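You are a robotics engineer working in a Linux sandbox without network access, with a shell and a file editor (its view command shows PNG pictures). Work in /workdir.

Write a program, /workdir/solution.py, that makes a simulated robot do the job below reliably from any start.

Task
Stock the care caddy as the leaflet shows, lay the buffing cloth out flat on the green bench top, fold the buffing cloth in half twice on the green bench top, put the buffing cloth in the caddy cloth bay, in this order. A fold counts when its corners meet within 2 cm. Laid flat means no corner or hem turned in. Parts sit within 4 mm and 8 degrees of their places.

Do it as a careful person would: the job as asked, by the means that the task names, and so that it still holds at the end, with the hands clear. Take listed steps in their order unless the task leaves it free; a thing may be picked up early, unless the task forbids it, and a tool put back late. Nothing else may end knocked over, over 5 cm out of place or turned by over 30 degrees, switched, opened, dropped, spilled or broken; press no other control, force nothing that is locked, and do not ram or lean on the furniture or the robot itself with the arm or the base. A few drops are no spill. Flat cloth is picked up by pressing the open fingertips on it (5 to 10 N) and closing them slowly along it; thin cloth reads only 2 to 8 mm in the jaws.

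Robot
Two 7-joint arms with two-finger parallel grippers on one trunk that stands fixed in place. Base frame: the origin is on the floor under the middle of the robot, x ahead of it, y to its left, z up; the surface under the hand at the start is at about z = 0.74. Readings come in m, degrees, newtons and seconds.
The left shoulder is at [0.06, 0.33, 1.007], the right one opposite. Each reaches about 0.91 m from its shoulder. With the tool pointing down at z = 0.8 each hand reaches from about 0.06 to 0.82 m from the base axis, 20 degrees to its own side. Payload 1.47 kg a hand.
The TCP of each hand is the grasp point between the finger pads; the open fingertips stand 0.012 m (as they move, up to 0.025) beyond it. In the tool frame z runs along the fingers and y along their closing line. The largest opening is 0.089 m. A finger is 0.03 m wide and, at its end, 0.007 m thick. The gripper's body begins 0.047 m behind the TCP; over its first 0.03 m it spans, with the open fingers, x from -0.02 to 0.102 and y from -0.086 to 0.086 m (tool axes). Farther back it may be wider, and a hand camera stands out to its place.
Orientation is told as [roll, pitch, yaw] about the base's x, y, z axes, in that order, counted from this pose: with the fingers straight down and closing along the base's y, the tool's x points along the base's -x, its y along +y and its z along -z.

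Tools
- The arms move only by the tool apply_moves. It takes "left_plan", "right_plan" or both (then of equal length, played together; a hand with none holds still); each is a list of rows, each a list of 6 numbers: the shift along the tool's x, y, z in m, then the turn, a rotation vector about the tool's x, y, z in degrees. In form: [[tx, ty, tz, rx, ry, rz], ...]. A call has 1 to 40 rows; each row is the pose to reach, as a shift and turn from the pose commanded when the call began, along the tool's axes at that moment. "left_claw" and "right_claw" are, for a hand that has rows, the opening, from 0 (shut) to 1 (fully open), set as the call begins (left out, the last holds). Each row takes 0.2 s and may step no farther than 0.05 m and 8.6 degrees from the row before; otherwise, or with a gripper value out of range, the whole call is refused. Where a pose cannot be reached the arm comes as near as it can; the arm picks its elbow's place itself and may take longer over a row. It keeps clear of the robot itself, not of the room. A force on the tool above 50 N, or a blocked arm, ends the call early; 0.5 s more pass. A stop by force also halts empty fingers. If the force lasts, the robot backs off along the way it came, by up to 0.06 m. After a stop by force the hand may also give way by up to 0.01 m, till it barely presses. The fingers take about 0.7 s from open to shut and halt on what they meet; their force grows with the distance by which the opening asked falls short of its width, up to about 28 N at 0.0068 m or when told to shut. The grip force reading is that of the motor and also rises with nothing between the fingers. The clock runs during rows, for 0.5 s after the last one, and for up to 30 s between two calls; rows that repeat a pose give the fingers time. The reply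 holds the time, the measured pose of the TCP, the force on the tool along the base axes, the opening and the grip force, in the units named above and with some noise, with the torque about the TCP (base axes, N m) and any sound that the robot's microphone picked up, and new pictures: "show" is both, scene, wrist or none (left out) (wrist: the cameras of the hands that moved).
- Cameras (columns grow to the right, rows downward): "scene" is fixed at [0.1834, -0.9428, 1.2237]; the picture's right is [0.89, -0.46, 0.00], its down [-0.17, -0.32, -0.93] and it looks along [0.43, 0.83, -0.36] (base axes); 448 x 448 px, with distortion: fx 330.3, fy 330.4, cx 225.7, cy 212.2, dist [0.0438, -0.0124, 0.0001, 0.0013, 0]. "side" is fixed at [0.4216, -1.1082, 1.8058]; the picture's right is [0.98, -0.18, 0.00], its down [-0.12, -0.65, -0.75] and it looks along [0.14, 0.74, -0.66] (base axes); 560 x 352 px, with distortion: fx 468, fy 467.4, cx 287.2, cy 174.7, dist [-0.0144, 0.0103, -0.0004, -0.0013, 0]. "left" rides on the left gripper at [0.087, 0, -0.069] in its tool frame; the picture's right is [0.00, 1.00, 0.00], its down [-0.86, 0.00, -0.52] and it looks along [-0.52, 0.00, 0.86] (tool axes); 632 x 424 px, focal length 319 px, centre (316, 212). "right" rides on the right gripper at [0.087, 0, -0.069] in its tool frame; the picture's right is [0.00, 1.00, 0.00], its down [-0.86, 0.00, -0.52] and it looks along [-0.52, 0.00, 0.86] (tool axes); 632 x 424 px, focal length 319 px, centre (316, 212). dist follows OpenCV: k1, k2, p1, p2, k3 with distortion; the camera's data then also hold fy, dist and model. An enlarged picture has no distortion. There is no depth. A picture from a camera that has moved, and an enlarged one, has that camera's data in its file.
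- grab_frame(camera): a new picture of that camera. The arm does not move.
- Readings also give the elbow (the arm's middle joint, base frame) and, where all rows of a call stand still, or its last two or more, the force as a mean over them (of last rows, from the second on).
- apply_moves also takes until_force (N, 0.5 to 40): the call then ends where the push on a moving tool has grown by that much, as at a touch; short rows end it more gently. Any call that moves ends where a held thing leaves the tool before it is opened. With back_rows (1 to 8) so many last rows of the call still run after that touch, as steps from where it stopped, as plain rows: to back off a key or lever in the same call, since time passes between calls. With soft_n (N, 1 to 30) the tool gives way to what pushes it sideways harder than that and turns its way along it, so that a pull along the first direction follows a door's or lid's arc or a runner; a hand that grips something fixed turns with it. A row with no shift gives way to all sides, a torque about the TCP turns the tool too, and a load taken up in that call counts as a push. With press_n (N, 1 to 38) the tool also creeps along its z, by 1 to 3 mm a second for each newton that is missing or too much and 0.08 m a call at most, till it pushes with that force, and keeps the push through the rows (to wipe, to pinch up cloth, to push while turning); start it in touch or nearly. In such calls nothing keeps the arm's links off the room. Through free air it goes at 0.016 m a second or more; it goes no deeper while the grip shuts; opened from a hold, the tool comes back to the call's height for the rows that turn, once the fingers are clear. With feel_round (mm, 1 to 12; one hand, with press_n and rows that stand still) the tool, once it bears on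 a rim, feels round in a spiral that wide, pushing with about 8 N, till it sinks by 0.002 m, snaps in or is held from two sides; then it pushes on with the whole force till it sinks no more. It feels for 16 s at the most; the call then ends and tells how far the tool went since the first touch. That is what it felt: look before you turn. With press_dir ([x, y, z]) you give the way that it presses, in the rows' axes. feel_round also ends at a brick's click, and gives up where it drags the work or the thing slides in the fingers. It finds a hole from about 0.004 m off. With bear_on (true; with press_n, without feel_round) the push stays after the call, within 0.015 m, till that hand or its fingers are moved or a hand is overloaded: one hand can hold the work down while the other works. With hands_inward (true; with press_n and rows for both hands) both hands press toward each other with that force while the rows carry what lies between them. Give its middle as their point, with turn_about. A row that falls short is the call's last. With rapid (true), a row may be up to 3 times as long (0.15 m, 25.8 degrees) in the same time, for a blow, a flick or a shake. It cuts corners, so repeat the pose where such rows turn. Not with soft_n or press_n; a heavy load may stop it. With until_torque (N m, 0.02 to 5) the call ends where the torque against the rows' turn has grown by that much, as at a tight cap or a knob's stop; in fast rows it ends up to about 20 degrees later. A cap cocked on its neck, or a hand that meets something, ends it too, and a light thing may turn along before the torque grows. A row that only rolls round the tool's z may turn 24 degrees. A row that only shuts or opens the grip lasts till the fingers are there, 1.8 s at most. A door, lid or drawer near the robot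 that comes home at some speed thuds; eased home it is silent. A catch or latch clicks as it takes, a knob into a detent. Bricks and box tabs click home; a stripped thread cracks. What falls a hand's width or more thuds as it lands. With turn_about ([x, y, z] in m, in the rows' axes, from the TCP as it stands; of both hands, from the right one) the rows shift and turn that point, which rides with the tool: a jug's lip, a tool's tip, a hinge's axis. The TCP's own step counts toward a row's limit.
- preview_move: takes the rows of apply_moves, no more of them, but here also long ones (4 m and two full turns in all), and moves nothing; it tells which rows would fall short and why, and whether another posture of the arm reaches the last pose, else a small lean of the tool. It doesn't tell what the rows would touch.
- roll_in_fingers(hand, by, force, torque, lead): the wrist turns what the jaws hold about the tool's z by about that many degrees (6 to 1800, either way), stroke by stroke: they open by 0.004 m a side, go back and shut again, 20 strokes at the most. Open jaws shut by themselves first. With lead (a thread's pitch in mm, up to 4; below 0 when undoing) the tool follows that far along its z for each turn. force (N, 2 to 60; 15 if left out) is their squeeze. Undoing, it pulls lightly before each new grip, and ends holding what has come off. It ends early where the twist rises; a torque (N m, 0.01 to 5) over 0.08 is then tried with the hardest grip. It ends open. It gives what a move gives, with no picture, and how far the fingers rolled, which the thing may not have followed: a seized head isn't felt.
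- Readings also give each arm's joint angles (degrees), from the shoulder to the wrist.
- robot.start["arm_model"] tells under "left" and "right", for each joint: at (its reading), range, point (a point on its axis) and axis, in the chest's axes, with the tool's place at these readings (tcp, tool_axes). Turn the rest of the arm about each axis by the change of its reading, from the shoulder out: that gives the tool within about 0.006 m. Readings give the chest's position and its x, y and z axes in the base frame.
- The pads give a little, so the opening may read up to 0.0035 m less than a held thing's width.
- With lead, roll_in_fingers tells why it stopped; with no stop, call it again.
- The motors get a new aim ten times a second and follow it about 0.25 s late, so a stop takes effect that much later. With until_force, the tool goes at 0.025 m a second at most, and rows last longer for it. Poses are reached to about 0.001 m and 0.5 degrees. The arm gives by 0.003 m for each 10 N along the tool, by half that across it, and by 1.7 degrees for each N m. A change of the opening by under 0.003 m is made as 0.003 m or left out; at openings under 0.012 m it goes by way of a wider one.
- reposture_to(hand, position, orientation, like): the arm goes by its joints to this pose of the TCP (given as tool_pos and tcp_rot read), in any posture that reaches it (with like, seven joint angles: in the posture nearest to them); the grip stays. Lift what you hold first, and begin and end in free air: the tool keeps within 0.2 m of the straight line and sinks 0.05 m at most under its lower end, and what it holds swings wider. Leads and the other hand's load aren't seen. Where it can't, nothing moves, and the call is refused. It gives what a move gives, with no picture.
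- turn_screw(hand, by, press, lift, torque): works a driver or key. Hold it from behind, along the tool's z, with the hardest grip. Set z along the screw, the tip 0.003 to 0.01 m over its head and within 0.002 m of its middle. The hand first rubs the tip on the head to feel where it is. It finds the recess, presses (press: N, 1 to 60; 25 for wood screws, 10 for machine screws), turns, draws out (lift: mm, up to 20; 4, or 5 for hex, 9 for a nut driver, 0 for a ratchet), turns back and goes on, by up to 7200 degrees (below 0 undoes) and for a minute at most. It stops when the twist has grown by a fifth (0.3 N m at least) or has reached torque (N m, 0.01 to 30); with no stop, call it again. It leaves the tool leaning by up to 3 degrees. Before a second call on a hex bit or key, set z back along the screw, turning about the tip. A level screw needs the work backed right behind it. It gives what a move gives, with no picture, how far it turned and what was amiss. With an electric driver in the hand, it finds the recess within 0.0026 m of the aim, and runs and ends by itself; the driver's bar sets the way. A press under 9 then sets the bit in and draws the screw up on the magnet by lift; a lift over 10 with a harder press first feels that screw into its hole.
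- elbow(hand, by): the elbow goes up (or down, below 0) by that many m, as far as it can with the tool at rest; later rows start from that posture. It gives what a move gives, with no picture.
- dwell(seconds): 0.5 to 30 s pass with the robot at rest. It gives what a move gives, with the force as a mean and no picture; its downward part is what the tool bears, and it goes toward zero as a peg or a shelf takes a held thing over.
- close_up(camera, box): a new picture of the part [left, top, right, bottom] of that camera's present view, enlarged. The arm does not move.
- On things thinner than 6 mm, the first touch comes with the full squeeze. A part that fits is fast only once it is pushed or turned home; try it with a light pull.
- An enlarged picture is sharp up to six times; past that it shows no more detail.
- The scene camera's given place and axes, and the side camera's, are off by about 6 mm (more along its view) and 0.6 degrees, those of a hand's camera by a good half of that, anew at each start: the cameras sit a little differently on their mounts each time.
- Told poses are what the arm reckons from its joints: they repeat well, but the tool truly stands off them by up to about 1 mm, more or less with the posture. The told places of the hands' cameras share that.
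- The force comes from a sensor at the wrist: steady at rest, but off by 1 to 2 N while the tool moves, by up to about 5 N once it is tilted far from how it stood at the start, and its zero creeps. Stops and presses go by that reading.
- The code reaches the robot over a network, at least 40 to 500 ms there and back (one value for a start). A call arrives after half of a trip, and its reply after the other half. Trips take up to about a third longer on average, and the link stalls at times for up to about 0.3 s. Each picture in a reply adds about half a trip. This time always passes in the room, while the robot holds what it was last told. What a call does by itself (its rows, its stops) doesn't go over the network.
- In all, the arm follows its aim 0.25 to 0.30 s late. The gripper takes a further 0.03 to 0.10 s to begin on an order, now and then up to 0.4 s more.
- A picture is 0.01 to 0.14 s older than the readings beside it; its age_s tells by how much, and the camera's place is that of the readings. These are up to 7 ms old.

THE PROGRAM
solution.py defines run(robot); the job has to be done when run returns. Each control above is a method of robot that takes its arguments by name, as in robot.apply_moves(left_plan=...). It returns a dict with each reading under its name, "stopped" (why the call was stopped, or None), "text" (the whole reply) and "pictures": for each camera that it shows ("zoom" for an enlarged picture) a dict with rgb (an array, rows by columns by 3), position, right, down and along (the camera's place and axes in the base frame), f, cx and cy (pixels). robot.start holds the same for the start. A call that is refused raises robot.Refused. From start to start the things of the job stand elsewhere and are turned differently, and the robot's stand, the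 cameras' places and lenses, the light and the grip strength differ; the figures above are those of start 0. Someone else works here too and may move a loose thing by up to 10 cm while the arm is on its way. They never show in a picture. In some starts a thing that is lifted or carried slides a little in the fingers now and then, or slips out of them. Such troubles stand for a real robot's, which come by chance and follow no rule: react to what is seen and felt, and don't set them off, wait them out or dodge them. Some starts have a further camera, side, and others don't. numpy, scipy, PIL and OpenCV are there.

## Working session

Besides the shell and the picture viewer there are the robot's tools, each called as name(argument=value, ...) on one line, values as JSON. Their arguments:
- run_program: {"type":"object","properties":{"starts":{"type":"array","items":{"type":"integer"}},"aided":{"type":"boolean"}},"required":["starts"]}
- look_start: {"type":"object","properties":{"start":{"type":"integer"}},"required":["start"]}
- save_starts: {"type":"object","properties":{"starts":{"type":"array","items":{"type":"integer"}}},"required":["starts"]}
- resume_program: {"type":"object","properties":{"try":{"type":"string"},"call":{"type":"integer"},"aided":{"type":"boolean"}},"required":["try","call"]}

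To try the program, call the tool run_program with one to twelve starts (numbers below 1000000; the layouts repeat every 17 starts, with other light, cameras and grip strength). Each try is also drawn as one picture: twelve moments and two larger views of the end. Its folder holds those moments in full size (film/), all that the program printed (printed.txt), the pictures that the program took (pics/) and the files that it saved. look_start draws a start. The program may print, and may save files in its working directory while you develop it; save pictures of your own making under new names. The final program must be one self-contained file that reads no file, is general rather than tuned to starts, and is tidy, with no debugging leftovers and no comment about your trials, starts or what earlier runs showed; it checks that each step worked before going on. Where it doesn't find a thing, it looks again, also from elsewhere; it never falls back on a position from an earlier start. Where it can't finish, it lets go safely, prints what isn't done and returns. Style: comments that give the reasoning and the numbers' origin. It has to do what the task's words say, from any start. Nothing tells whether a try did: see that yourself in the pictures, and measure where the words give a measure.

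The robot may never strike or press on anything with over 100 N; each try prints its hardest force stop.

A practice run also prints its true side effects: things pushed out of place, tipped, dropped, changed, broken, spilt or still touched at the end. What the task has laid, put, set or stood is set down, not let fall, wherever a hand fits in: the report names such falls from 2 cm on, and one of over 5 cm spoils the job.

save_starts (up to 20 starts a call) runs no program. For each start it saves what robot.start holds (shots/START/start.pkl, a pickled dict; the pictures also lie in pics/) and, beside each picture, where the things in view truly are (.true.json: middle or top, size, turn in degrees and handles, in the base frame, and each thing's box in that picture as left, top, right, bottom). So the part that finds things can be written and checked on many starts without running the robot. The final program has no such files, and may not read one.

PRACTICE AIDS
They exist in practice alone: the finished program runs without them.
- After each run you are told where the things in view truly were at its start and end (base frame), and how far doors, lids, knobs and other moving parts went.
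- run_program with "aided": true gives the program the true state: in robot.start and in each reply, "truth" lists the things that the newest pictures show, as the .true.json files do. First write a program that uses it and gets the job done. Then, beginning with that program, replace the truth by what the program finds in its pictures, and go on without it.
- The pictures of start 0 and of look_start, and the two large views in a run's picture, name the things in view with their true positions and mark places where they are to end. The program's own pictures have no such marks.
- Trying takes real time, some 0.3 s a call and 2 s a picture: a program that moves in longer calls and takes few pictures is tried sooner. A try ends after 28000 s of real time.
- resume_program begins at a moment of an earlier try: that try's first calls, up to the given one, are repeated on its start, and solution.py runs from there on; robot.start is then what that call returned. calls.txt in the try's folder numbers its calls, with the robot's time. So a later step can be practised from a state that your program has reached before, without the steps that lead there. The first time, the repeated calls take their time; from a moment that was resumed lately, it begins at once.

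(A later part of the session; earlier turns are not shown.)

```bash
cd /workdir && cat dev/x28.py dev/xs.py dev/res.py dev/story.py dev/sum.py dev/wp.py dev/h_run.py
```

```text
SNAP=V.get('snap',()); WRIST=V.get('wrist',()); VAR.update(V)
def wr(c,tag,h,box=(106,100,526,380)):
    g=c.rig; p=g.call('close_up',camera=h,box=list(box))['pictures']['zoom']; pickle.dump(dict(pic=p),open(f'w{g.n:03d}_{tag}.pkl','wb'))
def tc(c): return np.round(np.array(c.rig.truth['buffing cloth']['own_corners'])*1e3).astype(int).tolist()
def ap(c): return _apart(c.rig.truth['buffing cloth']['own_corners'],c.folds)
def step(c,P,at=()):
    for i in range(len(next(iter(P.values())))):
        c.carry({h:[p[i]] for h,p in P.items()})
        if i in at: _snap(c,f'c{i}'); print(i,tc(c),ap(c),[(np.round(c.fingertip(h)*1e3).tolist(),c.rig.opening(h)) for h in P])
def omega(c,b,g):
    c.folds=2; o=show(c); print(V); m=o.middles(); bite=V.get('bite',0.085); press=V.get('press',10); cad=b.caddy
    mid=at(m.mean(0),BENCH); C=np.mean(g.truth['buffing cloth']['own_corners'],0)
    axes=sorted([unit(m[0]-m[2]),unit(m[1]-m[3])],key=lambda a:-abs(a[0])); axes=[a*np.sign(a@(C-mid)) for a in axes]
    u,v=axes[::V.get('axis',1)]; p=mid+V.get('du',0)*u+V.get('dv',0)*v
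    way=heading(np.degrees(cad.pose[2])); bay=cad.point(Caddy.BAY,Caddy.BAY_FLOOR)
    for h in HANDS[::-1]:
        b.park(OTHER[h]); turned=wrap(bearing(way)-bearing(u),180); R=turn(UP,np.radians(turned)); e=bay+R@(p-mid)
        pts=[p,p+0.1*UP,e+0.1*UP,e+0.035*UP,e+0.014*UP]
        plan=c.plan({h:c.routes(h,pts,bearing(u),turned,openings=(bite,bite),turning=(2,3))})
        if plan: break
    P=plan[0][h]; print(h,turned)
    c.press_on(*plan,bite=bite,press=press); ops=np.linspace(bite,0,V.get('n',9))
    c.slide({h:0*way},ops,press); g.grip(h,0,rows=4,press_n=press); wr(c,'shut_%.1f'%(g.opening(h)*1e3),h); _snap(c,'shut'); print(tc(c),ap(c))
    step(c,{h:P[2:]},(0,1)); rp=V.get('rp',8)
    g.grip(h,0,rows=6,press_n=rp); wr(c,'down',h); print(tc(c),ap(c))
    c.slide({h:0*way},np.linspace(0.005,bite,V.get('m',7)),rp); wr(c,'open',h); print(tc(c),ap(c)); c.lift_off(); c.spot=bay; show(c)
def stroke(c,strokes,openings=(0.013, 0.033, 0.052, 0.068, 0.08, FULL_OPENING),press=5):
    routes={h:c.routes(h,[at(p+by*heading(w),BENCH) for by in (0,(openings[-1]-openings[0])/2)],w,openings=(openings[0],openings[-1])) for h,(p,w) in strokes.items()}
    plan=c.plan(routes)
    if plan is None: print('no stroke'); return
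    ways={h:heading(w) for h,(_,w) in strokes.items()}
    paths={h:[(pos,turn(np.cross(ways[h],UP),np.radians(0.7))@rot) for pos,rot in path] for h,path in plan[0].items()}
    c.press_on(paths,plan[1],bite=openings[0],press=press); c.slide(ways,openings,press=press); c.lift_off()
def f1(c,b,g,again=True):
    c.folds=0; o=show(c); print(V); Q=o.quadrangle()[0]; sc=V.get('scoop'); bite=V.get('bite',0.036 if sc else 0.045)
    d=(bite-0.016)/2 if sc else bite/2+0.011; apex=(bite-0.008)/2 if sc else d; hgt=apex if sc else bite/2; ins=V.get('inset',0.017)
    i=np.argmax(o.middles()[:,0]*V.get('far',-1)); ends=sorted([(Q[i],Q[(i+1)%4],Q[i-1]),(Q[i-1],Q[i-2],Q[i])],key=lambda e:-e[0][1])
    routes={}; strokes={}; ways={}
    for h,(a,z,other) in zip(HANDS,ends):
        way=ways[h]=unit(z-a); side=unit(other-a); s=at(a+d*way+ins*side,BENCH); e=at(z-(apex+hgt-V.get('over',0))*way+(ins+0.001)*side,BENCH)
        s2=at(a+(apex+hgt)*way+ins*side,BENCH); arc=[s2+k*(e-s2)+V.get('arc',0.357)*np.linalg.norm(e-s2)*UP for k in (0.35,0.65)]
        routes[h]=c.routes(h,[s]+arc+[e+0.014*UP,e+(apex+hgt+0.005)*way+0.012*UP],bearing(way),openings=(bite,0.02))
        strokes[h]=(z-(2*apex+0.018)*way+V.get('wi',0.03)*side,bearing(way))
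    plan=c.plan(routes); P=plan[0]
    if sc:
        for h in HANDS: P[h][1]=(P[h][1][0],turn(np.cross(ways[h],UP),np.radians(1))@P[h][1][1])
        c.press_on(*plan,bite=bite,press=5); c.slide(ways,np.linspace(bite,0,5),5); g.grip(HANDS,0,rows=4,press_n=5)
    else:
        c.press_on(*plan); c.shut()
    print([g.opening(h) for h in HANDS]); c.folds=1; c.spot=(o.centre+o.middles()[i-2])/2
    if V.get('pics'): wr(c,'shut','right')
    c.carry({h:p[2:-1] for h,p in P.items()})
    if V.get('pics'): wr(c,'laid','right')
    c.unroll(P)
    if V.get('pics'): show(c)
    stroke(c,strokes,*([(0.013,0.033,0.052,0.068)] if sc else [])); show(c)
def f2(c,b,g):
    c.folds=1; o=show(c); print(V); m=o.middles(); taken=V.get('taken',0.045)
    ends=sorted(max(m[0::2],m[1::2],key=lambda e:np.linalg.norm(e[0]-e[1])),key=lambda p:p[1])[::V.get('end',1)]
    hem,target=ends; way=unit(target-hem); side=np.cross(UP,way)*V.get('along',0); hem=hem+side; target=target+side
    start,end=at(hem+taken*way,BENCH),at(target-(taken-V.get('over',0))*way,BENCH)
    arc=[start+k*(end-start)+0.357*np.linalg.norm(end-start)*UP for k in (0.35,0.65)]
    pts=arc+[end+V.get('z1',0.018)*UP,end+(taken+V.get('on',0.008))*way+V.get('z2',0.016)*UP]
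    plan=c.edge_plan(hem,way,taken,pts,0,0.02); (h,P),=plan[0].items(); bite=taken+0.008; press=V.get('press',7)
    P[1]=(P[1][0],turn(np.cross(way,UP),np.radians(V.get('tilt',2)))@P[1][1])
    c.press_on(*plan,bite=bite,press=press); c.slide({h:way},np.linspace(bite,0,int(bite/0.011)+2),press); g.grip(h,0,rows=4,press_n=press)
    wr(c,'shut_%.1f'%(g.opening(h)*1e3),h); c.folds=2; c.spot=(hem+3*target)/4
    step(c,{h:P[2:-1]},(0,)); wr(c,'laid_%.1f'%(g.opening(h)*1e3),h)
    print(tc(c)); g.grip(h,V.get('op',0.02),rows=2)
    g.play({h:P[-1:]},step=0.01,anyway=True); wr(c,'on',h); print(tc(c)); g.grip(h,V.get('op',0.02),rows=5,press_n=7); wr(c,'pat',h); print(tc(c)); c.lift_off(); show(c)
def scoop2(c,plan,ways,taken,dz,press,cap=0.2,n=0.009):
    g=c.rig; bite=taken+c.BESIDE; base={h:p[1][1] for h,p in plan[0].items()}
    tilt=lambda h,o:turn(np.cross(ways[h],UP),np.arcsin(min(dz/(o+0.007),cap)))@base[h]
    P={h:[p[0],(p[1][0]+tip_length(bite)*(base[h]-tilt(h,bite))[:,2],tilt(h,bite))] for h,p in plan[0].items()}
    c.press_on(P,plan[1],bite=bite,press=press); ops=np.linspace(bite,0,int(bite/n)+2); out=[]
    for a,o in zip(ops,ops[1:]):
        paths={}
        for h,w in ways.items():
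            pos,rot=g.pose(h); r2=tilt(h,o); s=np.sign(rot[:,1]@w)
            out.append(round(float(np.array(g.now[h+'_wrist_torque'])@np.cross(w,UP)/max(abs(g.now[h+'_wrist_force'][2]),0.1)/(a/2+0.004)),1))
            paths[h]=[(pos+rot@(0,s*a/2,tip_length(a))-r2@(0,s*o/2,tip_length(o)),r2)]
        g.play(paths,step=0.01,grip=o,hold=1,anyway=True,press_n=press)
    g.grip(list(ways),0,rows=4,press_n=press); print('share',out,[g.opening(h) for h in ways])
def tries(c,b,g):
    c.folds=1; o=show(c); print(V); m=o.middles(); b.park('right'); h='left'
    ends=sorted(max(m[0::2],m[1::2],key=lambda e:np.linalg.norm(e[0]-e[1])),key=lambda p:p[1])
    for k,(end,along,taken,dz,press) in enumerate(V['tries']):
        hem,target=ends[end],ends[1-end]; way=unit(target-hem); hem=hem+(along,0,0)
        plan=c.edge_plan(hem,way,taken,[hem+0.03*UP+0.04*way],0,0.02); (h,P),=plan[0].items()
        scoop2(c,plan,{h:way},taken,dz,press); w1=g.opening(h)
        d=0.03*UP+0.012*way; g.go(h,g.pose(h)[0]+d,step=0.01,anyway=True); w2=g.opening(h)
        wr(c,f'{k}_{w1*1e3:.1f}_{w2*1e3:.1f}',h,(166,140,466,340)); print((end,along,taken,dz,press),w1,w2,tc(c))
        g.go(h,g.pose(h)[0]-d,step=0.01,anyway=True)
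        c.slide({h:-way},np.linspace(0.012,taken+0.012,3),3); c.lift_off()
    show(c)
# xs.py RUN/S pattern cols size : montage of snapshots
import sys,glob,pickle,os,cv2,numpy as np
ims=[]; cols=int(sys.argv[1]); W,H=map(int,sys.argv[2].split('x'))
for spec in sys.argv[3:]:
    run,pat=spec.split(':')
    for f in sorted(glob.glob(f'/workdir/runs/{run.replace("/","_start")}/{pat}*.pkl'),key=lambda f:os.path.basename(f)[1:4]):
        im=pickle.load(open(f,'rb'))['pic']['rgb'][:,:,::-1]; h,w=im.shape[:2]; k=min(w,int(h*W/H)); im=cv2.resize(np.ascontiguousarray(im[:,(w-k)//2:(w-k)//2+k]),(W,H),interpolation=cv2.INTER_AREA)
        cv2.putText(im,os.path.basename(f)[1:-4],(4,16),0,0.5,(255,255,255),2); ims.append(im)
while len(ims)%cols: ims.append(ims[0]*0)
cv2.imwrite(os.environ.get('O','/workdir/v/a.png'),np.vstack([np.hstack(ims[k:k+cols]) for k in range(0,len(ims),cols)]))

RES=[(382.7, 'tries', [0.582, -0.202, 0.0], 0.32799999999999996, 0.465, [0.7950000000000004, -0.019999999999999574, -0.15721975511965977], [-0.0017631498604575861, -0.003125851746071797, -0.0036970261173708578, -0.0016833186144210362, -0.004354119888630835, -0.002287636646796725], True, [0.64, 0.162, 0.743])]
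def run(robot):
    b=Bench.__new__(Bench); g=b.rig=Rig(robot); b.steps=leaflet_steps(); b.parts=sum(b.steps,[])
    t=g.call('dwell',seconds=0.5)['clock']; _,fn,cad,b.front,g.wall_y,lf,mt,g.hasside,sp=min(RES,key=lambda r:abs(r[0]+1-t))
    b.caddy=Caddy(cad); b.leaflet=np.array(lf); g.obstacles=Leaflet.blocks(b.leaflet); g.mount['right']=np.array(mt)
    for p in b.parts: p.pose=p.seat(b.caddy); p.seated=True
    c=Cloth(b); c.spot=at(sp,BENCH); print(fn,time.strftime('%X'))
    try: globals()[fn](c,b,g)
    except Exception: print(traceback.format_exc()[-900:])
    print('rt',round(time.time()-g.t0),g.now['clock']-t,time.strftime('%X'))
def show(c):
    o=c.look(); c.debug('sides',[],o); return o
# story.py RUN_startS [from [to]]: top views and side snapshots in order
exec(open('/workdir/dev/ld.py').read())
import os
ims=[]; N=int(os.environ.get('N',330))
for spec in sys.argv[1:]:
    run,*r=spec.split(':'); lo=int(r[0]) if r and r[0] else 0; hi=int(r[1]) if len(r)>1 else 9999
    run=run.replace('/','_start')
    fs=sorted(glob.glob(f'runs/{run}/p*[rl].pkl')+([] if os.environ.get('TOP') else glob.glob(f'runs/{run}/x*.pkl')),key=lambda f:int(os.path.basename(f)[1:4]))
    for f in fs:
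        b=os.path.basename(f); n=int(b[1:4])
        if not lo<=n<=hi: continue
        if b[0]=='x':
            im=pickle.load(open(f,'rb'))['pic']['rgb'][:,:,::-1]; h,w=im.shape[:2]; im=np.ascontiguousarray(im[:,max(w-h,0)//2:max(w-h,0)//2+h])
        else:
            d=pickle.load(open(f,'rb'))
            if d['who'] not in ('look','enlarged') or d['pic']['f']<345: continue
            v=load(f); o=outline_of(v)
            if o is None: continue
            im=draw_outline(v,o,d['truth'].get('buffing cloth',{}).get('own_corners'),size=N,span=max(0.25,np.ptp(o.points,axis=0).max()+0.07))
        im=cv2.resize(im,(N,N),interpolation=cv2.INTER_AREA); cv2.putText(im,run.split('start')[1]+' '+b[1:-4],(4,16),0,0.5,(255,255,255),2); ims.append(im)
montage(ims,min(1980//N,len(ims)),size=(N,N)); print(len(ims))
import sys,glob,re
for d in sorted(glob.glob(f'/workdir/runs/{sys.argv[1]}_*'),key=lambda s:int(s.split('start')[1])):
    out=[]
    for l in open(d+'/log.txt'):
        if 'LOOK' in l:
            m=re.search(r'folds=(\w+) open=([\d.]+)',l); a=re.search(r'apart (\d+)',l); n='neat=1' in l
            out.append(('B' if 'bay=1' in l else 'F'+m[1]+':' if m[1]!='None' else '')+(m[2].lstrip('0') if not a else '('+a[1]+')')+('*' if n else ''))
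        elif ' chose ' in l:
            v=eval('['+l.split('] [')[-1]); out.append(('a' if v[0] else 'I')+('<' if v[1]<0 else '>')+('c' if v[2]>270 else 's' if v[2]<200 else ''))
        elif ' wipe ' in l: out.append('W%d'%l.count('['))
        elif ' fold ' in l: out.append('fold')
        elif ' again ' in l: out.append('again')
        elif ' away ' in l: out.append('away')
        elif ' trail ' in l: out.append('T')
        elif ' trailed ' in l: out.append('t')
        elif ' join ' in l: out.append('J')
        elif ' shift [' in l: out.append('S')
        elif ' raised ' in l: out.append('r'+l.split('[')[-1].strip()[:-1])
        elif ' scoop ' in l: out.append('w'+'/'.join(re.findall(r' w([\d.]+)',l)))
        elif 'stacked' in l: out.append('st'+l.split()[-1][0])
        elif ' stretched' in l: out[-1]+='+'
        elif 'With the cloth' in l:
            s='!!'+l[16:60].strip()
            if s not in out[-2:]: out.append(s)
        elif 'BOXED' in l: out.append('BOX') if 'BOX' not in out[-2:] else 0
        elif l.startswith('DONE'): out.append('DONE')
        elif l.startswith('rt'): out.append(l.strip())
        elif 'Error' in l or 'Failed:' in l: out.append('['+l.strip()[-60:]+']')
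    print(d.split('/')[-1],' '.join(out))
exec(open('/workdir/dev/ld.py').read())
import os,re
ims=[]; N=280
for spec in sys.argv[1:]:
    run,*r=spec.split(':'); lo=int(r[0]) if r and r[0] else 0; hi=int(r[1]) if len(r)>1 else 9999
    run=run.replace('/','_start'); L=open(f'runs/{run}/log.txt').read().split('\n')
    for i,l in enumerate(L):
        m=re.match(r'#(\d+) t=\d+ LOOK folds=(\w+) open=([\d.]+)',l)
        if not m or not lo<=int(m[1])<=hi or float(m[3])<float(os.environ.get('MIN',0.7)): continue
        f=f'runs/{run}/p{int(m[1]):03d}r.pkl'
        if not os.path.exists(f): f=f[:-5]+'l.pkl'
        v=load(f); o=outline_of(v); span=np.ptp(o.points,axis=0).max()+0.07
        im=draw_outline(v,o,v.d['truth'].get('buffing cloth',{}).get('own_corners'),size=N,span=span); c=o.middle; k=N/span
        P=lambda p:(int(round(N/2-(p[1]-c[1])*k)),int(round(N/2-(p[0]-c[0])*k)))
        if os.environ.get('SEAM'):
            for p in o.seams()[::6]: cv2.circle(im,P(p),0,(0,0,0),-1)
        for l2 in L[i+1:i+4]:
            if 'LOOK' in l2: break
            if ' wipe ' in l2:
                for a in re.findall(r'\[(-?\d+), (-?\d+), (-?\d+)\]',l2):
                    p=np.array([int(a[0])/1e3,int(a[1])/1e3,0]); cv2.arrowedLine(im,P(p),P(p+0.08*heading(int(a[2]))),(255,0,255),2)
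            if ' chose ' in l2:
                for a in re.findall(r'\[(-?\d+), (-?\d+), 74\d\]',l2): cv2.drawMarker(im,P((int(a[0])/1e3,int(a[1])/1e3)),(255,255,255),cv2.MARKER_TILTED_CROSS,14,2)
        cv2.putText(im,run.split('start')[1]+' '+m[1]+' '+m[3]+'*'*('neat=1' in l),(4,16),0,0.5,(255,255,255),2); ims.append(im)
montage(ims,7,size=(N,N)); print(len(ims))


# ---------------------------------------------------------------------------
# The job
# ---------------------------------------------------------------------------
def run(robot):
    bench = Bench(robot)
    try:
        bench.look_round()
        Stocker(bench).stock()
        Cloth(bench).stow()
    except (Failed, robot.Refused) as trouble:
        print(f"Not done: {trouble}.")
    for hand in HANDS:
        bench.park(hand)
```

```bash
cd /workdir && cat dev/t_plan.py dev/fake.py && cat dev/a_motion.py
```

```text
import os
exec(open('/workdir/dev/fake.py').read())
VAR=eval(os.environ.get("VAR","{'left':2}")); Cloth.variant=lambda s,k,d:VAR.get(k,d)
def dbg(s,tag,hands,*a):
    if tag in('chose','fold','away','wipe','again','trail','join','shift'): print(' ',tag,*[(np.array(x)*1e3).round().astype(int).tolist() for x in (a if tag=='wipe' else a[-1:])],end='')
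    if tag=='stretched': print(' span%.2f'%(s.rig.pose('left')[0][1]-s.rig.pose('right')[0][1]),end='')
    if tag in('shut','scoop','laid','trailed'): print('  ',*[f"{h[0]}:yaw{bearing(-s.rig.pose(h)[1][:,0])%360:.0f} ln{np.degrees(np.arccos(-s.rig.pose(h)[1][2,2])):.0f} sw{np.degrees(Chain.swivel(s.rig.chain[h].forward(s.rig.joints()[h])[2])):.0f}" for h in hands],end='')
Cloth.debug=dbg
def mk(poly,only=None):
    c=np.mean(poly,0); R=attitude(180); v=View(dict(rgb=np.full((600,600,3),100,np.uint8),f=500,cx=300,cy=300,position=at(c,1.24),right=[0,-1,0],down=[-1,0,0],along=[0,0,-1]))
    px=np.zeros((600,600),np.uint8); cv2.fillPoly(px,[v.project(np.array([at(p,BENCH) for p in poly])).round().astype(np.int32)],1)
    o=Outline(v,px,v.free,BENCH+0.002); T=o.tips()
    if only is not None:
        T=[t for t in T if min(np.linalg.norm(t.point-poly[i]) for i in only)<0.02]
        for t in T: t.merit=0.9
    o.tips=lambda:T; return o
Bench.recheck_caddy=lambda s,v:True; hand_view0=hand_view
def hand_view(rig,hand,reply=None): return hand_view0(rig,hand,reply) if reply else hand_view0(rig,hand,rig.robot.start)
W=os.environ.get('W','dlwf')
for n in map(int,sys.argv[1:]):
    r,b,g=setup(n); c=Cloth(b); print('\nstart',n,round(c.front,3),round(c.right,3),b.leaflet,end='')
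    def look():
        h=c.hover(c.spot); P=g.pose(h); print(' view',h[0],(P[0]+P[1]@CAMERA_AT-c.spot)[:2].round(2),end='')
    def step(name,f,w=0.003):
        t=time.time(); t1=r.t; k=r.rep; print('\n ',name,end=''); r.least=w
        try: look(); x=f()
        except Failed as e: import traceback; print(' FAILED',e,[f.name for f in traceback.extract_tb(e.__traceback__)][2:],end=''); c.holding=[]
        else: print(' ->',x,end='')
        print(f' cpu{time.time()-t:.1f} sim{r.t-t1:.0f} rep{r.rep-k}',end='')
    h=at(r.T['buffing cloth']['centre'],BENCH); m=c.middle; S=SIDE/2
    H=[h+(0.03,0.12,0),h+(-0.06,0.02,0),h+(-0.02,-0.1,0),h+(0.06,-0.02,0)]
    if 'd' in W:
        for k,sd in ((0,1),(1,-1),(2,1),(3,-1),('bay',1)):
            bay=b.caddy.point(Caddy.BAY,BENCH)
            step('draw',lambda:c.draw_out(mk(H,[k]) if k!='bay' else mk([bay+0.07*np.array(v) for v in ((1,1,0),(1,-1,0),(-1,-1,0),(-1,1,0))],[2])))
            if not c.holding: continue
            t,hd=c.trail_points(); u=unit(hd-t); v=np.cross(UP,u)*sd; B=hd-0.2*u+0.07*v; t=t+(k==2)*0.07*u+0.02*v
            D=[hd,B,t,t+0.15*u-0.05*v]
            step('tail',lambda:c.take_second(mk(D,[2])))
            if c.holding==['right']:
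                p=at(c.fingertip('right'),BENCH); A=p+((-0.2,0.17,0),(-0.25,0.09,0))[k==2]
                step('apex',lambda:c.take_second(mk([p+(0.02,-0.03,0),p+(0.02,0.35,0),A],[2])))
            print(' holding',c.holding,end=''); c.set_down()
    C=[m+(-S,S,0),m+(-S,-S,0),m+(S,-S,0),m+(S,S,0)]
    for nm,only in (('near',(0,1)),('far',(2,3)))*('l' in W): step(nm,lambda:c.lay_out(mk(C,only)))
    def rect(t,w,a,b): u=np.cross(w,UP); return [t+i*a/2*w+j*b/2*u for i,j in ((1,1),(1,-1),(-1,-1),(-1,1))]
    def wp(fl):
        o=mk(C); o.flaps=lambda:fl; c.wiped=[]; return c.wipe(o)
    def sh(o): c.shifts=0; return c.shift(o,0.022)
    if 's' in W:
        for d,a in (((-0.07,0,0),0),((0.08,0.04,0),10),((0,-0.04,0),-20),((0.05,0.1,0),30)): step('shift',lambda:sh(mk(rect(m+d,heading(a),SIDE,SIDE))))
    if 'w' in W:
        step('wipefar',lambda:wp([(m+(S-0.08,s*(S-0.04),0),0) for s in (1,-1)]))
        step('wipenear',lambda:wp([(m+(-S+0.06,s*(S-0.04),0),180) for s in (1,-1)]))
        for i in range(4): step('wipec%d'%i,lambda:wp([(m+0.72*(C[i]-m),bearing(C[i]-m))]))
    if 'f' in W:
      for a in eval(os.environ.get('A','[0]')):
        w=heading(a); c.folds=0; step('fold1',lambda:c.fold_first(mk(rect(m+(float(os.environ.get('DX',0)),0,0),w,SIDE,SIDE))))
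        if c.folds==1: step('fold2',lambda:c.fold_again(mk(rect(c.spot,c.spines[0],S,SIDE))),0.006)
        if c.folds==2: step('bay',lambda:c.put_away(mk(rect(c.spot,w,S,S))),0.01)
# kinematic stand-in for the robot, for trying plans offline
import sys,pickle,glob,json,time
exec(''.join(open(f).read() for f in sorted(glob.glob('/workdir/dev/[a-h]_*.py'))))
np.set_printoptions(precision=3,suppress=True,linewidth=170)
class Fake:
    def __init__(s,n):
        s.start=pickle.load(open(f'/workdir/shots/{n}/start.pkl','rb')); s.T={}
        for f in glob.glob(f'/workdir/shots/{n}/pics/*.true.json'):
            for t in json.load(open(f))['things']: s.T[t['name']]=t
        s.ch={h:Chain(s.start['arm_model'][h],np.array(s.start['chest position'])) for h in HANDS}
        s.q={h:np.radians(s.start[h+'_joint angles']) for h in HANDS}; s.w={h:0.089 for h in HANDS}; s.t=0; s.rep=0
    def read(s):
        r=dict(stopped=None,text='',clock=s.t)
        for h in HANDS:
            p,R=s.ch[h].forward(s.q[h])[:2]
            r.update({h+'_tool_pos':p.tolist(),h+'_tcp_rot':Rotation.from_matrix(R@FINGERS_DOWN).as_euler('xyz',degrees=True).tolist(),h+'_joint angles':np.degrees(s.q[h]).tolist(),h+'_gripper_width':max(s.w[h],getattr(s,"least",0.007)),h+'_wrist_force':[0,0,0]})
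        return r
    def apply_moves(s,**k):
        for h in HANDS:
            if h+'_plan' in k:
                p,R=s.ch[h].forward(s.q[h])[:2]; rows=k[h+'_plan']
                if k.get('until_force')==2.0: rows=rows[:3]
                for row in rows:
                    q=s.ch[h].solve(s.q[h],p+R@row[:3],R@Rotation.from_rotvec(row[3:],degrees=True).as_matrix(),rounds=20); s.q[h]=s.q[h] if q is None else q
                if h+'_claw' in k: s.w[h]=k[h+'_claw']*0.089
        s.t+=0.2*len(rows)+0.7
        return s.read()
    def reposture_to(s,hand,position,orientation,like):
        s.q[hand]=np.radians(like); s.t+=2; s.rep+=1; return s.read()
def setup(n):
    r=Fake(n); b=Bench(r); g=b.rig; c=r.T['care caddy']['centre']; b.caddy=Caddy([c[0],c[1],0]); b.front=c[0]-0.254; g.wall_y=c[1]+0.667
    for p in b.parts: p.pose=p.seat(b.caddy); p.seated=True
    b.get_ready()
    b.park('left'); return r,b,g
import contextlib
import itertools

import cv2
import numpy as np
from scipy import ndimage, optimize
from scipy.spatial.distance import cdist
from scipy.spatial.transform import Rotation

HANDS = ("left", "right")
OTHER = {"left": "right", "right": "left"}
UP = np.array([0.0, 0.0, 1.0])
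BENCH = 0.74                                # height of the bench top, as given

# ---------------------------------------------------------------------------
# The hand, from the robot's description
# ---------------------------------------------------------------------------
FINGERS_DOWN = np.diag([-1.0, 1.0, -1.0])   # tool axes at roll = pitch = yaw = 0
FULL_OPENING = 0.089
CAMERA_AT = np.array([0.087, 0.0, -0.069])  # in the tool's frame


class Failed(Exception):
    """A step could not be done; the text says which."""


def tip_length(opening):
    """How far the fingertips stand beyond the TCP. They swing on links, from
    0.012 m when open to 0.025 m (the values between: touched on the bench)."""
    return float(np.interp(opening, [0.0, 0.022, 0.044, 0.067, 0.089],
                           [0.0242, 0.025, 0.0237, 0.0195, 0.012]))


def hand_boxes(opening):
    """The hand as boxes (two corners each, tool frame), measured in pictures
    of one hand taken by the other. The first ten are the fingers and their links."""
    tip, pad = tip_length(opening), opening / 2
    finger = [(0.0, 0.008, 0.008), (0.008, 0.040, 0.014), (0.040, 0.052, 0.024),
              (0.052, 0.064, 0.033), (0.064, 0.095, 0.044)]     # from and to (behind the tip), thickness
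    boxes = [[(-0.016, side * pad, tip - end), (0.016, side * (pad + thick), tip - start)]
             for side in (1, -1) for start, end, thick in finger]
    boxes += [[(-0.024, -0.053, -0.100), (0.030, 0.053, -0.047)],     # body
              [(-0.038, -0.053, -0.190), (0.038, 0.053, -0.100)],
              [(-0.058, -0.016, -0.122), (-0.030, 0.016, -0.080)],    # box on its back
              [(0.030, -0.006, -0.130), (0.075, 0.006, -0.090)],      # the camera and its stalk
              [(0.073, -0.016, -0.100), (0.112, 0.016, -0.063)]]
    return np.array(boxes)


def box_points(box, spacing):
    """Points on a box's faces, corners included, at most `spacing` apart."""
    counts = np.ceil(np.abs(box[1] - box[0]) / spacing).astype(int) + 1
    index = np.indices(counts).reshape(3, -1).T
    index = index[((index == 0) | (index == counts - 1)).any(1)]
    return box[0] + index / (counts - 1) * (box[1] - box[0])


def hand_points(opening, spacing=0.011):
    return np.vstack([box_points(box, spacing) for box in hand_boxes(opening)])


class Block:
    """An obstacle: a box whose upright edges are rounded by `radius`, so also a cylinder."""

    def __init__(self, centre, axes, half, radius=0.0):
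        self.centre, self.axes, self.half, self.radius = centre, axes, np.array(half), radius

    def points(self):
        return self.centre + box_points(np.array([-self.half, self.half]), 0.05) @ self.axes.T

    def distance(self, points):
        beyond = np.maximum(np.abs((points - self.centre) @ self.axes) - self.half, 0)
        sideways = np.maximum(np.hypot(beyond[..., 0], beyond[..., 1]) - self.radius, 0)
        return np.hypot(sideways, beyond[..., 2])


def turn(axis, angle):
    """Rotation matrix about a unit axis, angle in radians (Rodrigues)."""
    x, y, z = axis
    cross = np.array([[0, -z, y], [z, 0, -x], [-y, x, 0]])
    return np.eye(3) + np.sin(angle) * cross + (1 - np.cos(angle)) * cross @ cross


def rotvec(matrix):
    return Rotation.from_matrix(matrix).as_rotvec()


def heading(degrees):
    """Level unit vector at that angle from the base's x."""
    return np.array([np.cos(np.radians(degrees)), np.sin(np.radians(degrees)), 0.0])


def bearing(vector):
    return float(np.degrees(np.arctan2(vector[1], vector[0])))


def wrap(degrees, period=360.0):
    return (degrees + period / 2) % period - period / 2


def unit(vector):
    return np.asarray(vector, float) / max(np.linalg.norm(vector), 1e-9)


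def at(xy, z):
    return np.array([xy[0], xy[1], z], float)


def attitude(yaw, lean=0.0, toward=0.0):
    """Tool axes: fingers down, turned by yaw, then leant so that the tips
    swing by `lean` degrees toward the heading `toward`."""
    return (turn(np.cross(heading(toward), UP), np.radians(lean))
            @ turn(UP, np.radians(yaw)) @ FINGERS_DOWN)


# ---------------------------------------------------------------------------
# Kinematics. The robot does not keep its arms off the room, so every path is
# first played through on this model.
# ---------------------------------------------------------------------------
class Chain:
    """One arm, built from robot.start["arm_model"]."""

    HAND = hand_points(0.06, spacing=0.035)

    def __init__(self, model, chest):
        self.zero = np.radians(model["at"])
        self.limits = np.radians(model["range"])
        self.points = np.array(model["point"]) + chest
        self.axes = np.array([unit(a) for a in model["axis"]])
        self.tcp = np.array(model["tcp"]) + chest
        self.tool = np.array(model["tool_axes"]).T
        self.shoulder = self.points[0]

    def forward(self, q):
        """TCP, tool axes, and each joint's point and axis at the angles q."""
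        rot, shift = np.eye(3), np.zeros(3)
        points, axes = np.empty((7, 3)), np.empty((7, 3))
        for i in range(7):
            points[i] = rot @ self.points[i] + shift
            axes[i] = rot @ self.axes[i]
            rot = rot @ turn(self.axes[i], q[i] - self.zero[i])
            shift = points[i] - rot @ self.points[i]
        return rot @ self.tcp + shift, rot @ self.tool, points, axes

    @staticmethod
    def swivel(points):
        """Angle of the elbow about the line shoulder-wrist; 0 is on top, and
        it grows toward the robot's left."""
        line = unit(points[4] - points[0])
        left = unit(np.cross(UP, line))
        elbow = points[3] - points[0]
        return np.arctan2(elbow @ left, elbow @ np.cross(line, left))

    def solve(self, q, pos, rot, swivel=None, rounds=8):
        """Joint angles for a pose by least-norm steps from q, which is how
        the robot itself picks its elbow. None if the pose is not reached."""
        q = np.array(q, float)
        for _ in range(rounds):
            p, r, points, axes = self.forward(q)
            error = np.r_[pos - p, rotvec(rot @ r.T)]
            jac = np.vstack([np.cross(axes, p - points).T, axes.T])
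            if swivel is not None:
                now = self.swivel(points)
                slope = [(self.swivel(self.forward(q + 1e-4 * e)[2]) - now) / 1e-4
                         for e in np.eye(7)]
                jac = np.vstack([jac, 0.2 * np.array(slope)])
                error = np.r_[error, 0.2 * (swivel - now)]
            if np.abs(error).max() < 3e-4:
                return q
            step = jac.T @ np.linalg.solve(jac @ jac.T + 1e-5 * np.eye(len(error)), error)
            q += step * min(1.0, 0.4 / np.abs(step).max())
        return None

    def posture(self, pos, rot, swivel, like=None):
        """Joint angles with the elbow above, swung by `swivel` (radians). The shoulder's three
        joints can put it there in two ways; the one is taken that is nearer to the angles `like`."""
        azimuth = np.radians(bearing(pos - self.shoulder))
        sense = self.axes[0][2]        # the left arm counts its odd joints the other way
        side = np.sign(swivel)
        seed = np.array([sense * (azimuth + 1.3 * side), 0.5 * abs(side),
                         -sense * 1.3 * side, 1.9, 0.0, 1.2, 0.0])
        r = self.forward(seed)[1]
        seed[6] = sense * np.arctan2(rot[:, 0] @ r[:, 1], rot[:, 0] @ r[:, 0])
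        q = self.solve(seed, pos, rot, swivel, rounds=40)
        if q is None:
            return None
        twins = np.array([q, np.r_[q[0] + np.pi, -q[1], q[2] + np.pi, q[3:]]])
        twins[:, 0::2] = wrap(twins[:, 0::2], 2 * np.pi)
        if like is None or np.argmin(np.abs(twins - like)[:, :3].sum(1)) == 0:
            return twins[0]
        return self.solve(twins[1], pos, rot, swivel)

    def spheres(self, q):
        """Centres and radii of spheres round the links and on the hand. The
        housings at the elbow stand 0.115 m out to one side, those at the wrist 0.08 m."""
        p, r, points, axes = self.forward(q)
        elbow, wrist = points[3], points[4]
        housing = elbow + 0.07 * axes[3]
        arm = [elbow, housing, points[2], 0.6 * housing + 0.4 * wrist, 0.3 * elbow + 0.7 * wrist,
               wrist + 0.035 * axes[5], wrist - 0.035 * axes[5], points[6]]
        return (np.vstack([arm, p - 0.21 * r[:, 2], p + self.HAND @ r.T]),
                np.r_[np.full(9, 0.048), np.zeros(len(self.HAND))])


def between(start, goal, share, spin):
    """The pose part of the way from start to goal. `spin` adds whole turns
    about the fingers' axis, to go round the way that joint 7 has room for."""
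    (p0, r0), (p1, r1) = start, goal
    axis = np.cross(r0[:, 2], r1[:, 2])
    swing = np.arctan2(np.linalg.norm(axis), r0[:, 2] @ r1[:, 2])
    axis = unit(axis)
    rest = (turn(axis, swing) @ r0).T @ r1
    twist = np.arctan2(rest[1, 0], rest[0, 0]) + 2 * np.pi * spin
    return (p0 + share * (p1 - p0), turn(axis, share * swing) @ r0 @ turn(UP, share * twist),
            np.degrees(np.hypot(swing, twist)))


class Rig:
    """The robot, moved by poses in the base frame."""

    # Swivels of the elbows to choose from, the usual one first. The left elbow leans inward, away
    # from the wall, and so far that the upper arm does not pass the upright, where it could flip.
    SWIVELS = {"left": np.radians([-30, -45, -60, -15, -75, 20, 40]), "right": np.radians([0, -25, -50, 20])}
    # Room kept to the joints' ends (degrees): near them the robot swings its elbow.
    MARGIN = np.radians([[12, 12, 12, 22, 12, 12, 35], [12, 12, 12, 10, 12, 12, 35]])

    def __init__(self, robot):
        self.robot = robot
        self.now = robot.start
        chest = np.array(robot.start["chest position"])
        self.chain = {h: Chain(robot.start["arm_model"][h], chest) for h in HANDS}
        self.mount = {h: np.zeros(6) for h in HANDS}   # the cameras' errors, once measured
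        self.light = {}                                # the green top's colour in each
        self.wall_y = None
        self.obstacles = []      # Blocks that the whole arm keeps off

    def call(self, name, **args):
        reply = getattr(self.robot, name)(**args)
        if "left_tool_pos" in reply:
            self.now = reply
        return reply

    def pose(self, hand):
        rot = Rotation.from_euler("xyz", self.now[hand + "_tcp_rot"], degrees=True)
        return np.array(self.now[hand + "_tool_pos"]), rot.as_matrix() @ FINGERS_DOWN

    def joints(self):
        return {h: np.radians(self.now[h + "_joint angles"]) for h in HANDS}

    def opening(self, hand):
        return self.now[hand + "_gripper_width"]

    # -- planning -------------------------------------------------------------
    def off_the_room(self, centres, radii):
        """The least distance of these spheres from the wall and the obstacles."""
        wall = np.inf if self.wall_y is None else (self.wall_y - centres[:, 1] - radii).min()
        return min([wall] + [(block.distance(centres) - radii).min() for block in self.obstacles])

    def room(self, joints, hands):
        """The least distance of these arms from the wall, the obstacles and the other arm. The
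        robot itself halts where a link comes within 0.03 m of the other arm, so that much is taken off."""
        spheres = {h: self.chain[h].spheres(joints[h]) for h in HANDS}
        (left, left_radii), (right, right_radii) = spheres.values()
        link = (left_radii[:, None] + right_radii) > 0
        least = (cdist(left, right) - left_radii[:, None] - right_radii - np.where(link, 0.035, 0.012)).min()
        return min([least] + [self.off_the_room(*spheres[h]) for h in hands])

    def slack(self, joints, hands):
        """The least room that any joint has beyond its margin (radians). An upper arm that
        comes upright with the elbow bent sideways can flip over, so that counts as an end too."""
        least = np.inf
        for q, limits in ((joints[h], self.chain[h].limits) for h in hands):
            upright = max(abs(q[1]) - np.radians(15), 0.6 - abs(np.sin(q[2])))
            least = min(least, upright, (np.array([q - limits[:, 0], limits[:, 1] - q]) - self.MARGIN).min())
        return least

    def follow(self, joints, rows, lenient=False):
        """Joint angles after the hands' rows, or None if an arm falls short or comes
        too near a joint's end or an obstacle (unless it is leaving). What was planned
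        is done leniently, as an elbow is never quite where the plan had it."""
        slack = min(self.slack(joints, rows) - 0.03, 0) - 0.12 * lenient
        room = min(self.room(joints, rows) - 0.004, 0.008) - 0.004 * lenient
        joints = dict(joints)
        for poses in zip(*rows.values()):
            for hand, pose in zip(rows, poses):
                joints[hand] = self.chain[hand].solve(joints[hand], *pose)
                if joints[hand] is None:
                    return None
            if self.slack(joints, rows) < slack or self.room(joints, rows) < room:
                return None
        return joints

    def way(self, paths, joints=None, lenient=False):
        """The whole turns about the fingers (see `between`) with which the hands get along
        their paths, and the joint angles then; None for both if they can't."""
        joints = joints or self.joints()
        starts = {h: self.chain[h].forward(joints[h])[:2] for h in paths}
        for turns in itertools.product((0, 1, -1), repeat=len(paths)):
            spins = dict(zip(paths, turns))
            end = self.follow(joints, self.rows(starts, paths, 0.05, 12.0, spins), lenient)
            if end is not None:
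                return spins, end
        return None, None

    def harmless(self, paths):
        """Whether the arms touch nothing on these paths, though they may fall short or swing their elbows."""
        for hand, poses in self.rows({h: self.pose(h) for h in paths}, paths, 0.01, 4.0).items():
            chain, q = self.chain[hand], self.joints()[hand]
            least = min(self.off_the_room(*chain.spheres(q)) - 0.002, 0.02)
            for pose in poses:
                nearer = chain.solve(q, *pose)
                q = q if nearer is None else nearer
                if self.off_the_room(*chain.spheres(q)) < least:
                    return False
        return True

    def postures(self, poses, choices=None, room=0.012):
        """One after another, the joint angles that put these hands at their poses with that much room."""
        found = {h: {} for h in poses}
        orders = itertools.product(*(range(len(self.SWIVELS[h][:choices])) for h in poses))
        for order in sorted(orders, key=sum):
            joints = self.joints()
            for hand, i in zip(poses, order):
                if i not in found[hand]:
                    usual = found[hand].get(0)
                    q = self.chain[hand].posture(*poses[hand], self.SWIVELS[hand][i], usual)
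                    # The elbow has to get there from its usual place without the upper arm passing the upright.
                    found[hand][i] = None if i and q is not None and q[1] * usual[1] < 0 and abs(usual[1]) > 0.26 else q
                joints[hand] = found[hand][i]
                if found[hand].get(0) is None:      # out of reach, whatever the elbow does
                    return
            if all(q is not None for q in joints.values()):
                if self.slack(joints, poses) >= 0 and self.room(joints, poses) >= room:
                    yield joints

    def rehearsals(self, paths, choices=None, room=0.012):
        """One after another, the joint angles at the paths' first poses from which the hands get through the rest."""
        starts = {h: path[0] for h, path in paths.items()}
        rows = self.rows(starts, {h: path[1:] for h, path in paths.items()}, 0.06, 15.0)
        return (joints for joints in self.postures(starts, choices, room) if self.follow(joints, rows) is not None)

    def rehearse(self, paths, choices=None):
        return next(self.rehearsals(paths, choices), None)

    def fits(self, hand, poses):
        """Whether the hand, in its usual posture, can go through these poses."""
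        return self.rehearse({hand: poses}, choices=1) is not None

    @staticmethod
    def rows(starts, paths, step, degrees, spins=None):
        """The hands' paths, cut alike into rows of at most step and degrees."""
        here = dict(starts)
        rows = {h: [] for h in paths}
        for i in range(len(next(iter(paths.values())))):
            spin = {h: spins[h] if spins and i == 0 else 0 for h in paths}
            count = max(max(np.linalg.norm(paths[h][i][0] - here[h][0]) / step,
                            between(here[h], paths[h][i], 0, spin[h])[2] / degrees) for h in paths)
            count = max(1, int(np.ceil(count)))
            for h in paths:
                rows[h] += [between(here[h], paths[h][i], k / count, spin[h])[:2]
                            for k in range(1, count + 1)]
                here[h] = paths[h][i]
        return rows

    # -- moving ---------------------------------------------------------------
    def play(self, paths, step=0.04, degrees=8.0, hold=0, grip=None, anyway=False, **options):
        """Move the hands together through their lists of (position, axes).
        `anyway` is for short moves, such as letting go, that need not go well as long as they are harmless."""
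        spins = self.way(paths)[0] or self.way(paths, lenient=True)[0]
        if spins is None and not (anyway and self.harmless(paths)):
            raise Failed(f"there is no clear way for the {' and '.join(paths)} arm")
        starts = {h: self.pose(h) for h in paths}
        rows = {h: r + r[-1:] * hold for h, r in self.rows(starts, paths, step, degrees, spins).items()}
        for first in range(0, len(next(iter(rows.values()))), 40):
            for h in paths:
                pos, rot = starts[h]
                part = rows[h][first:first + 40]
                options[h + "_plan"] = [np.r_[(p - pos) @ rot, np.degrees(rotvec(rot.T @ r))].tolist()
                                        for p, r in part]
                if grip is not None:
                    options[h + "_claw"] = float(np.clip(grip / FULL_OPENING, 0, 1))
                starts[h] = part[-1]
            reply = self.call("apply_moves", **options)
            if reply["stopped"]:
                break
        return reply

    def go(self, hand, pos, rot=None, **options):
        rot = self.pose(hand)[1] if rot is None else rot
        return self.play({hand: [(np.asarray(pos, float), rot)]}, **options)

    def grip(self, hands, opening, rows=1, **options):
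        """Set the opening (m) with the arms at rest."""
        for h in [hands] if isinstance(hands, str) else hands:
            options[h + "_plan"] = [[0.0] * 6] * rows
            options[h + "_claw"] = float(np.clip(opening / FULL_OPENING, 0, 1))
        return self.call("apply_moves", **options)

    def swing_elbow(self, hand, goal=None, tolerance=8.0):
        """Bring the elbow to where it is at the joint angles `goal`, or to its usual place. The robot goes there
        by its joints; the tool then dips by 15 mm in a step of 25 degrees, or by 2.5 mm in one of 10. From a posture of
        another kind it swings wide, which is only done high above the things: False if it is not done for that reason."""
        chain, (pos, rot), joints = self.chain[hand], self.pose(hand), self.joints()
        now = chain.swivel(chain.forward(joints[hand])[2])
        swivel = self.SWIVELS[hand][0] if goal is None else chain.swivel(chain.forward(goal)[2])
        last = chain.posture(pos, rot, swivel, goal)
        if last is None or np.abs(last - joints[hand]).max() < np.radians(tolerance):
            return True
        if self.slack({**joints, hand: last}, [hand]) < -0.2 or self.room({**joints, hand: last}, [hand]) < 0:
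            return True
        steps, step = [joints[hand]], np.radians(10 if pos[2] < BENCH + 0.07 else 25)
        for value in np.linspace(now, swivel, int(np.ceil(abs(swivel - now) / step)) + 1)[1:-1]:
            q = chain.solve(steps[-1], pos, rot, value, rounds=30)
            if q is not None and self.slack({hand: q}, [hand]) > -0.15:
                steps.append(q)
        steps.append(last)
        for passed in (np.linspace(a, b, 9) for a, b in zip(steps, steps[1:])):
            swept = np.array([chain.spheres(q)[0][-len(chain.HAND):] for q in passed])
            room = min(self.room({**joints, hand: q}, [hand]) for q in passed)
            if np.abs(swept - swept[0]).max() > 0.03 and (swept[..., 2].min() < BENCH + 0.14 or room < -0.03):
                return False
        try:
            for q in steps[1:]:
                self.call("reposture_to", hand=hand, position=pos.tolist(),
                          orientation=list(self.now[hand + "_tcp_rot"]), like=np.degrees(q).tolist())
        except self.robot.Refused:
            pass        # nothing has moved then, and the next move is checked from where the elbow is
        return True

    def prepare(self, paths):
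        """Swing the elbows, if need be, so that the hands get along these paths. False if they can't."""
        if self.way(paths)[0] is not None:
            return True
        room = min(self.room(self.joints(), paths) - 0.004, 0.012)
        for joints in itertools.islice(self.rehearsals({h: [self.pose(h)] + p for h, p in paths.items()}, room=room), 3):
            for hand in paths:
                self.swing_elbow(hand, joints[hand], 2.0)
            if self.way(paths)[0] is not None:
                return True
        return self.way(paths, lenient=True)[0] is not None

    def insist(self, *choices, **options):
        """A short move that has to be made: the first of these paths that is clear, or else is harmless."""
        tests = (lambda paths: self.way(paths, lenient=True)[0], self.prepare, self.harmless)
        return self.play(next((paths for test in tests for paths in choices if test(paths)), choices[0]), anyway=True, **options)
```

```bash
cd /workdir && python3 dev/sum.py 101 | cut -c1-600; N=245 TOP=1 python3 dev/story.py 101/73:150:999 101/76:140:432 101/78:140:300
```

```text
101_start68 .26 T t .19 .23 T t .35 J+ .40 I>c+ .39 I>c+ .85 .90 S .90 S .90 S .90 W2 .97 W2 .98 W1 .99 I<+ .86 W2 .97 S .98 S .98 S .98 W2 .98 I<+ .85 W2 .99 W1++ .98 S .97 S .97 S .98 W1 .98 I<+ BOX .85 W2 BOX .99 rt 1617 1094.7 []
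101_start69 .21 T t .16 .23 T t .30 J+ .30 J+ .40 T t .28 .31 T t .26 J .27 J+ .58 J .52 J+ .31 .43 T t .39 J+ .48 J+ .84 I>c+ .85 W2 .97 W2 .95 S .98* fold w2.4/2.4 F1:(23)* rt 1667 851.8 []
101_start70 .24 T t .16 .23 T t .29 J+ .25 .37 T t .39 .43 I< BOX+ .80 I>c+ .73 W2 .91 W2 .96 S .99* fold w2.1/2.1 F1:(31)* W2 F1:(31) W1+++ F1:(32)* I<+ .75 .88 W1 .89 W1 .89 I>c+ .87 W2 1.00* fold w0.0/0.0 F0:1.00* fold w1.5/2.4 F1:(14)* again w7.2 w3.3 r667 F1:(27)* again w2.7 r659 F1:(22)* rt 1618 1090.3 []
101_start71 .23 T t .30 J .27 J .28 J+ .31 .42 I>+ .26 J .25 J .25 J+ .22 T t .17 .21 T t .16 rt 1619 624.2 []
101_start73 .21 T t .13 .22 T t .37 J+ .79 I>+ .70 I>+ .64 I>+ .52 I<+ .51 J+ .44 J+ .80 I>c+ .88 S .87 S .87 S .87 W2 .89 W1 .88 I<+ .75 W2 .81 W1 .88 S .98 S .98 S .98 rt 1625 871.3 []
101_start75 .24 T t .56 J .58 J+ .53 .55 I>c+ .87 W2 .99 S 1.00* fold w1.9/2.3 F1:(15)* again w1.9 F1:(21)* again w8.0 w1.9 F1:(47)* W1 F1:(29)* W2 F1:(18)* again w1.9 F1:(21)* I<+ .86 1.00* fold w1.9/1.9 F1:(18)* again w2.7 r624 F1:(19)* again w2.7 r53 F2:(121) T t .33 J+ .48 J+ .83 I>c+ .90 rt 1690 957.9 []
101_start76 .21 T t .43 J+ .58 I>+ .64 J+ .79 I>+ .87 W2 .95 W1 .96 I>+ .82 W2 .86 W2 .98* S .98* fold w7.2/2.0 w2.0 F1:(27)* again w2.9 r0 F2:(71)* T t .23 J+ .21 T t .30 rt 1687 1061.7 []
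101_start78 .19 T t .39 J+ .40 .45 I>c+ .57 I>+ .36 T t .38 J .38 J+ .51 J+ .83 I>c+ .85 W2++++ .91 W1 .98 W1 .98 W1 !!there is no clear way for the left arm. .98 I>c+ .87 W2 1.00 W1+ 1.00* fold w2.3/2.3 F1:(15)* again w3.6 r917 F1:(20)* rt 1624 941.9 []
101_start79 .26 T t .43 J+ .39 J+ .73 I>c+ .87 W2+++ .97 W1 .97 W1 .97 I>c+ .90 S .91 W1 .92 W1 1.00* fold w2.3/1.9 F1:(17)* again w1.9 F1:(16)* again w8.4 w2.3 F1:(13)* again w2.3 F1:(17)* again w2.3 F1:(14)* I<+ .32 I>c+ .42 a<+ .38 I<+ .20 rt 1708 979.5 []
101_start80 .20 T t .37 J+ .34 .43 I<+ .55 .59 T t .47 J+ .48 J+ .66 I> .66 I<+ .61 I< .61 I>+ .40 rt 1675 1180.0 []
101_start82 .22 T t .21 .26 T t .24 J .25 J+ .30 .38 T t .54 J+ .50 J+ .79 I>c+ .87 W1 .90 W1 .96 W1 .98* fold w1.9/1.9 F1:(29)* W1 !!there is no clear way for the left arm. F1:(29)* W1 F1:(27)* again w8.3 w1.9++ F1:(27)* again w2.9 r765+ F1:(28)* a<+ BOX .49 I>c+ .48 a<+ .34 rt 1615 970.9 []
101_start83 .20 T t .26 J .28 J+ .35 I> .38 T t .27 J .27 J+ .33 I>s+ .28 .30 T t .21 J !!there is no clear way for the right arm. .24 T t .22 .27 T t .25 .30 T t .33 .40 T t .36 J+ .39 rt 1723 853.2 []
40
```

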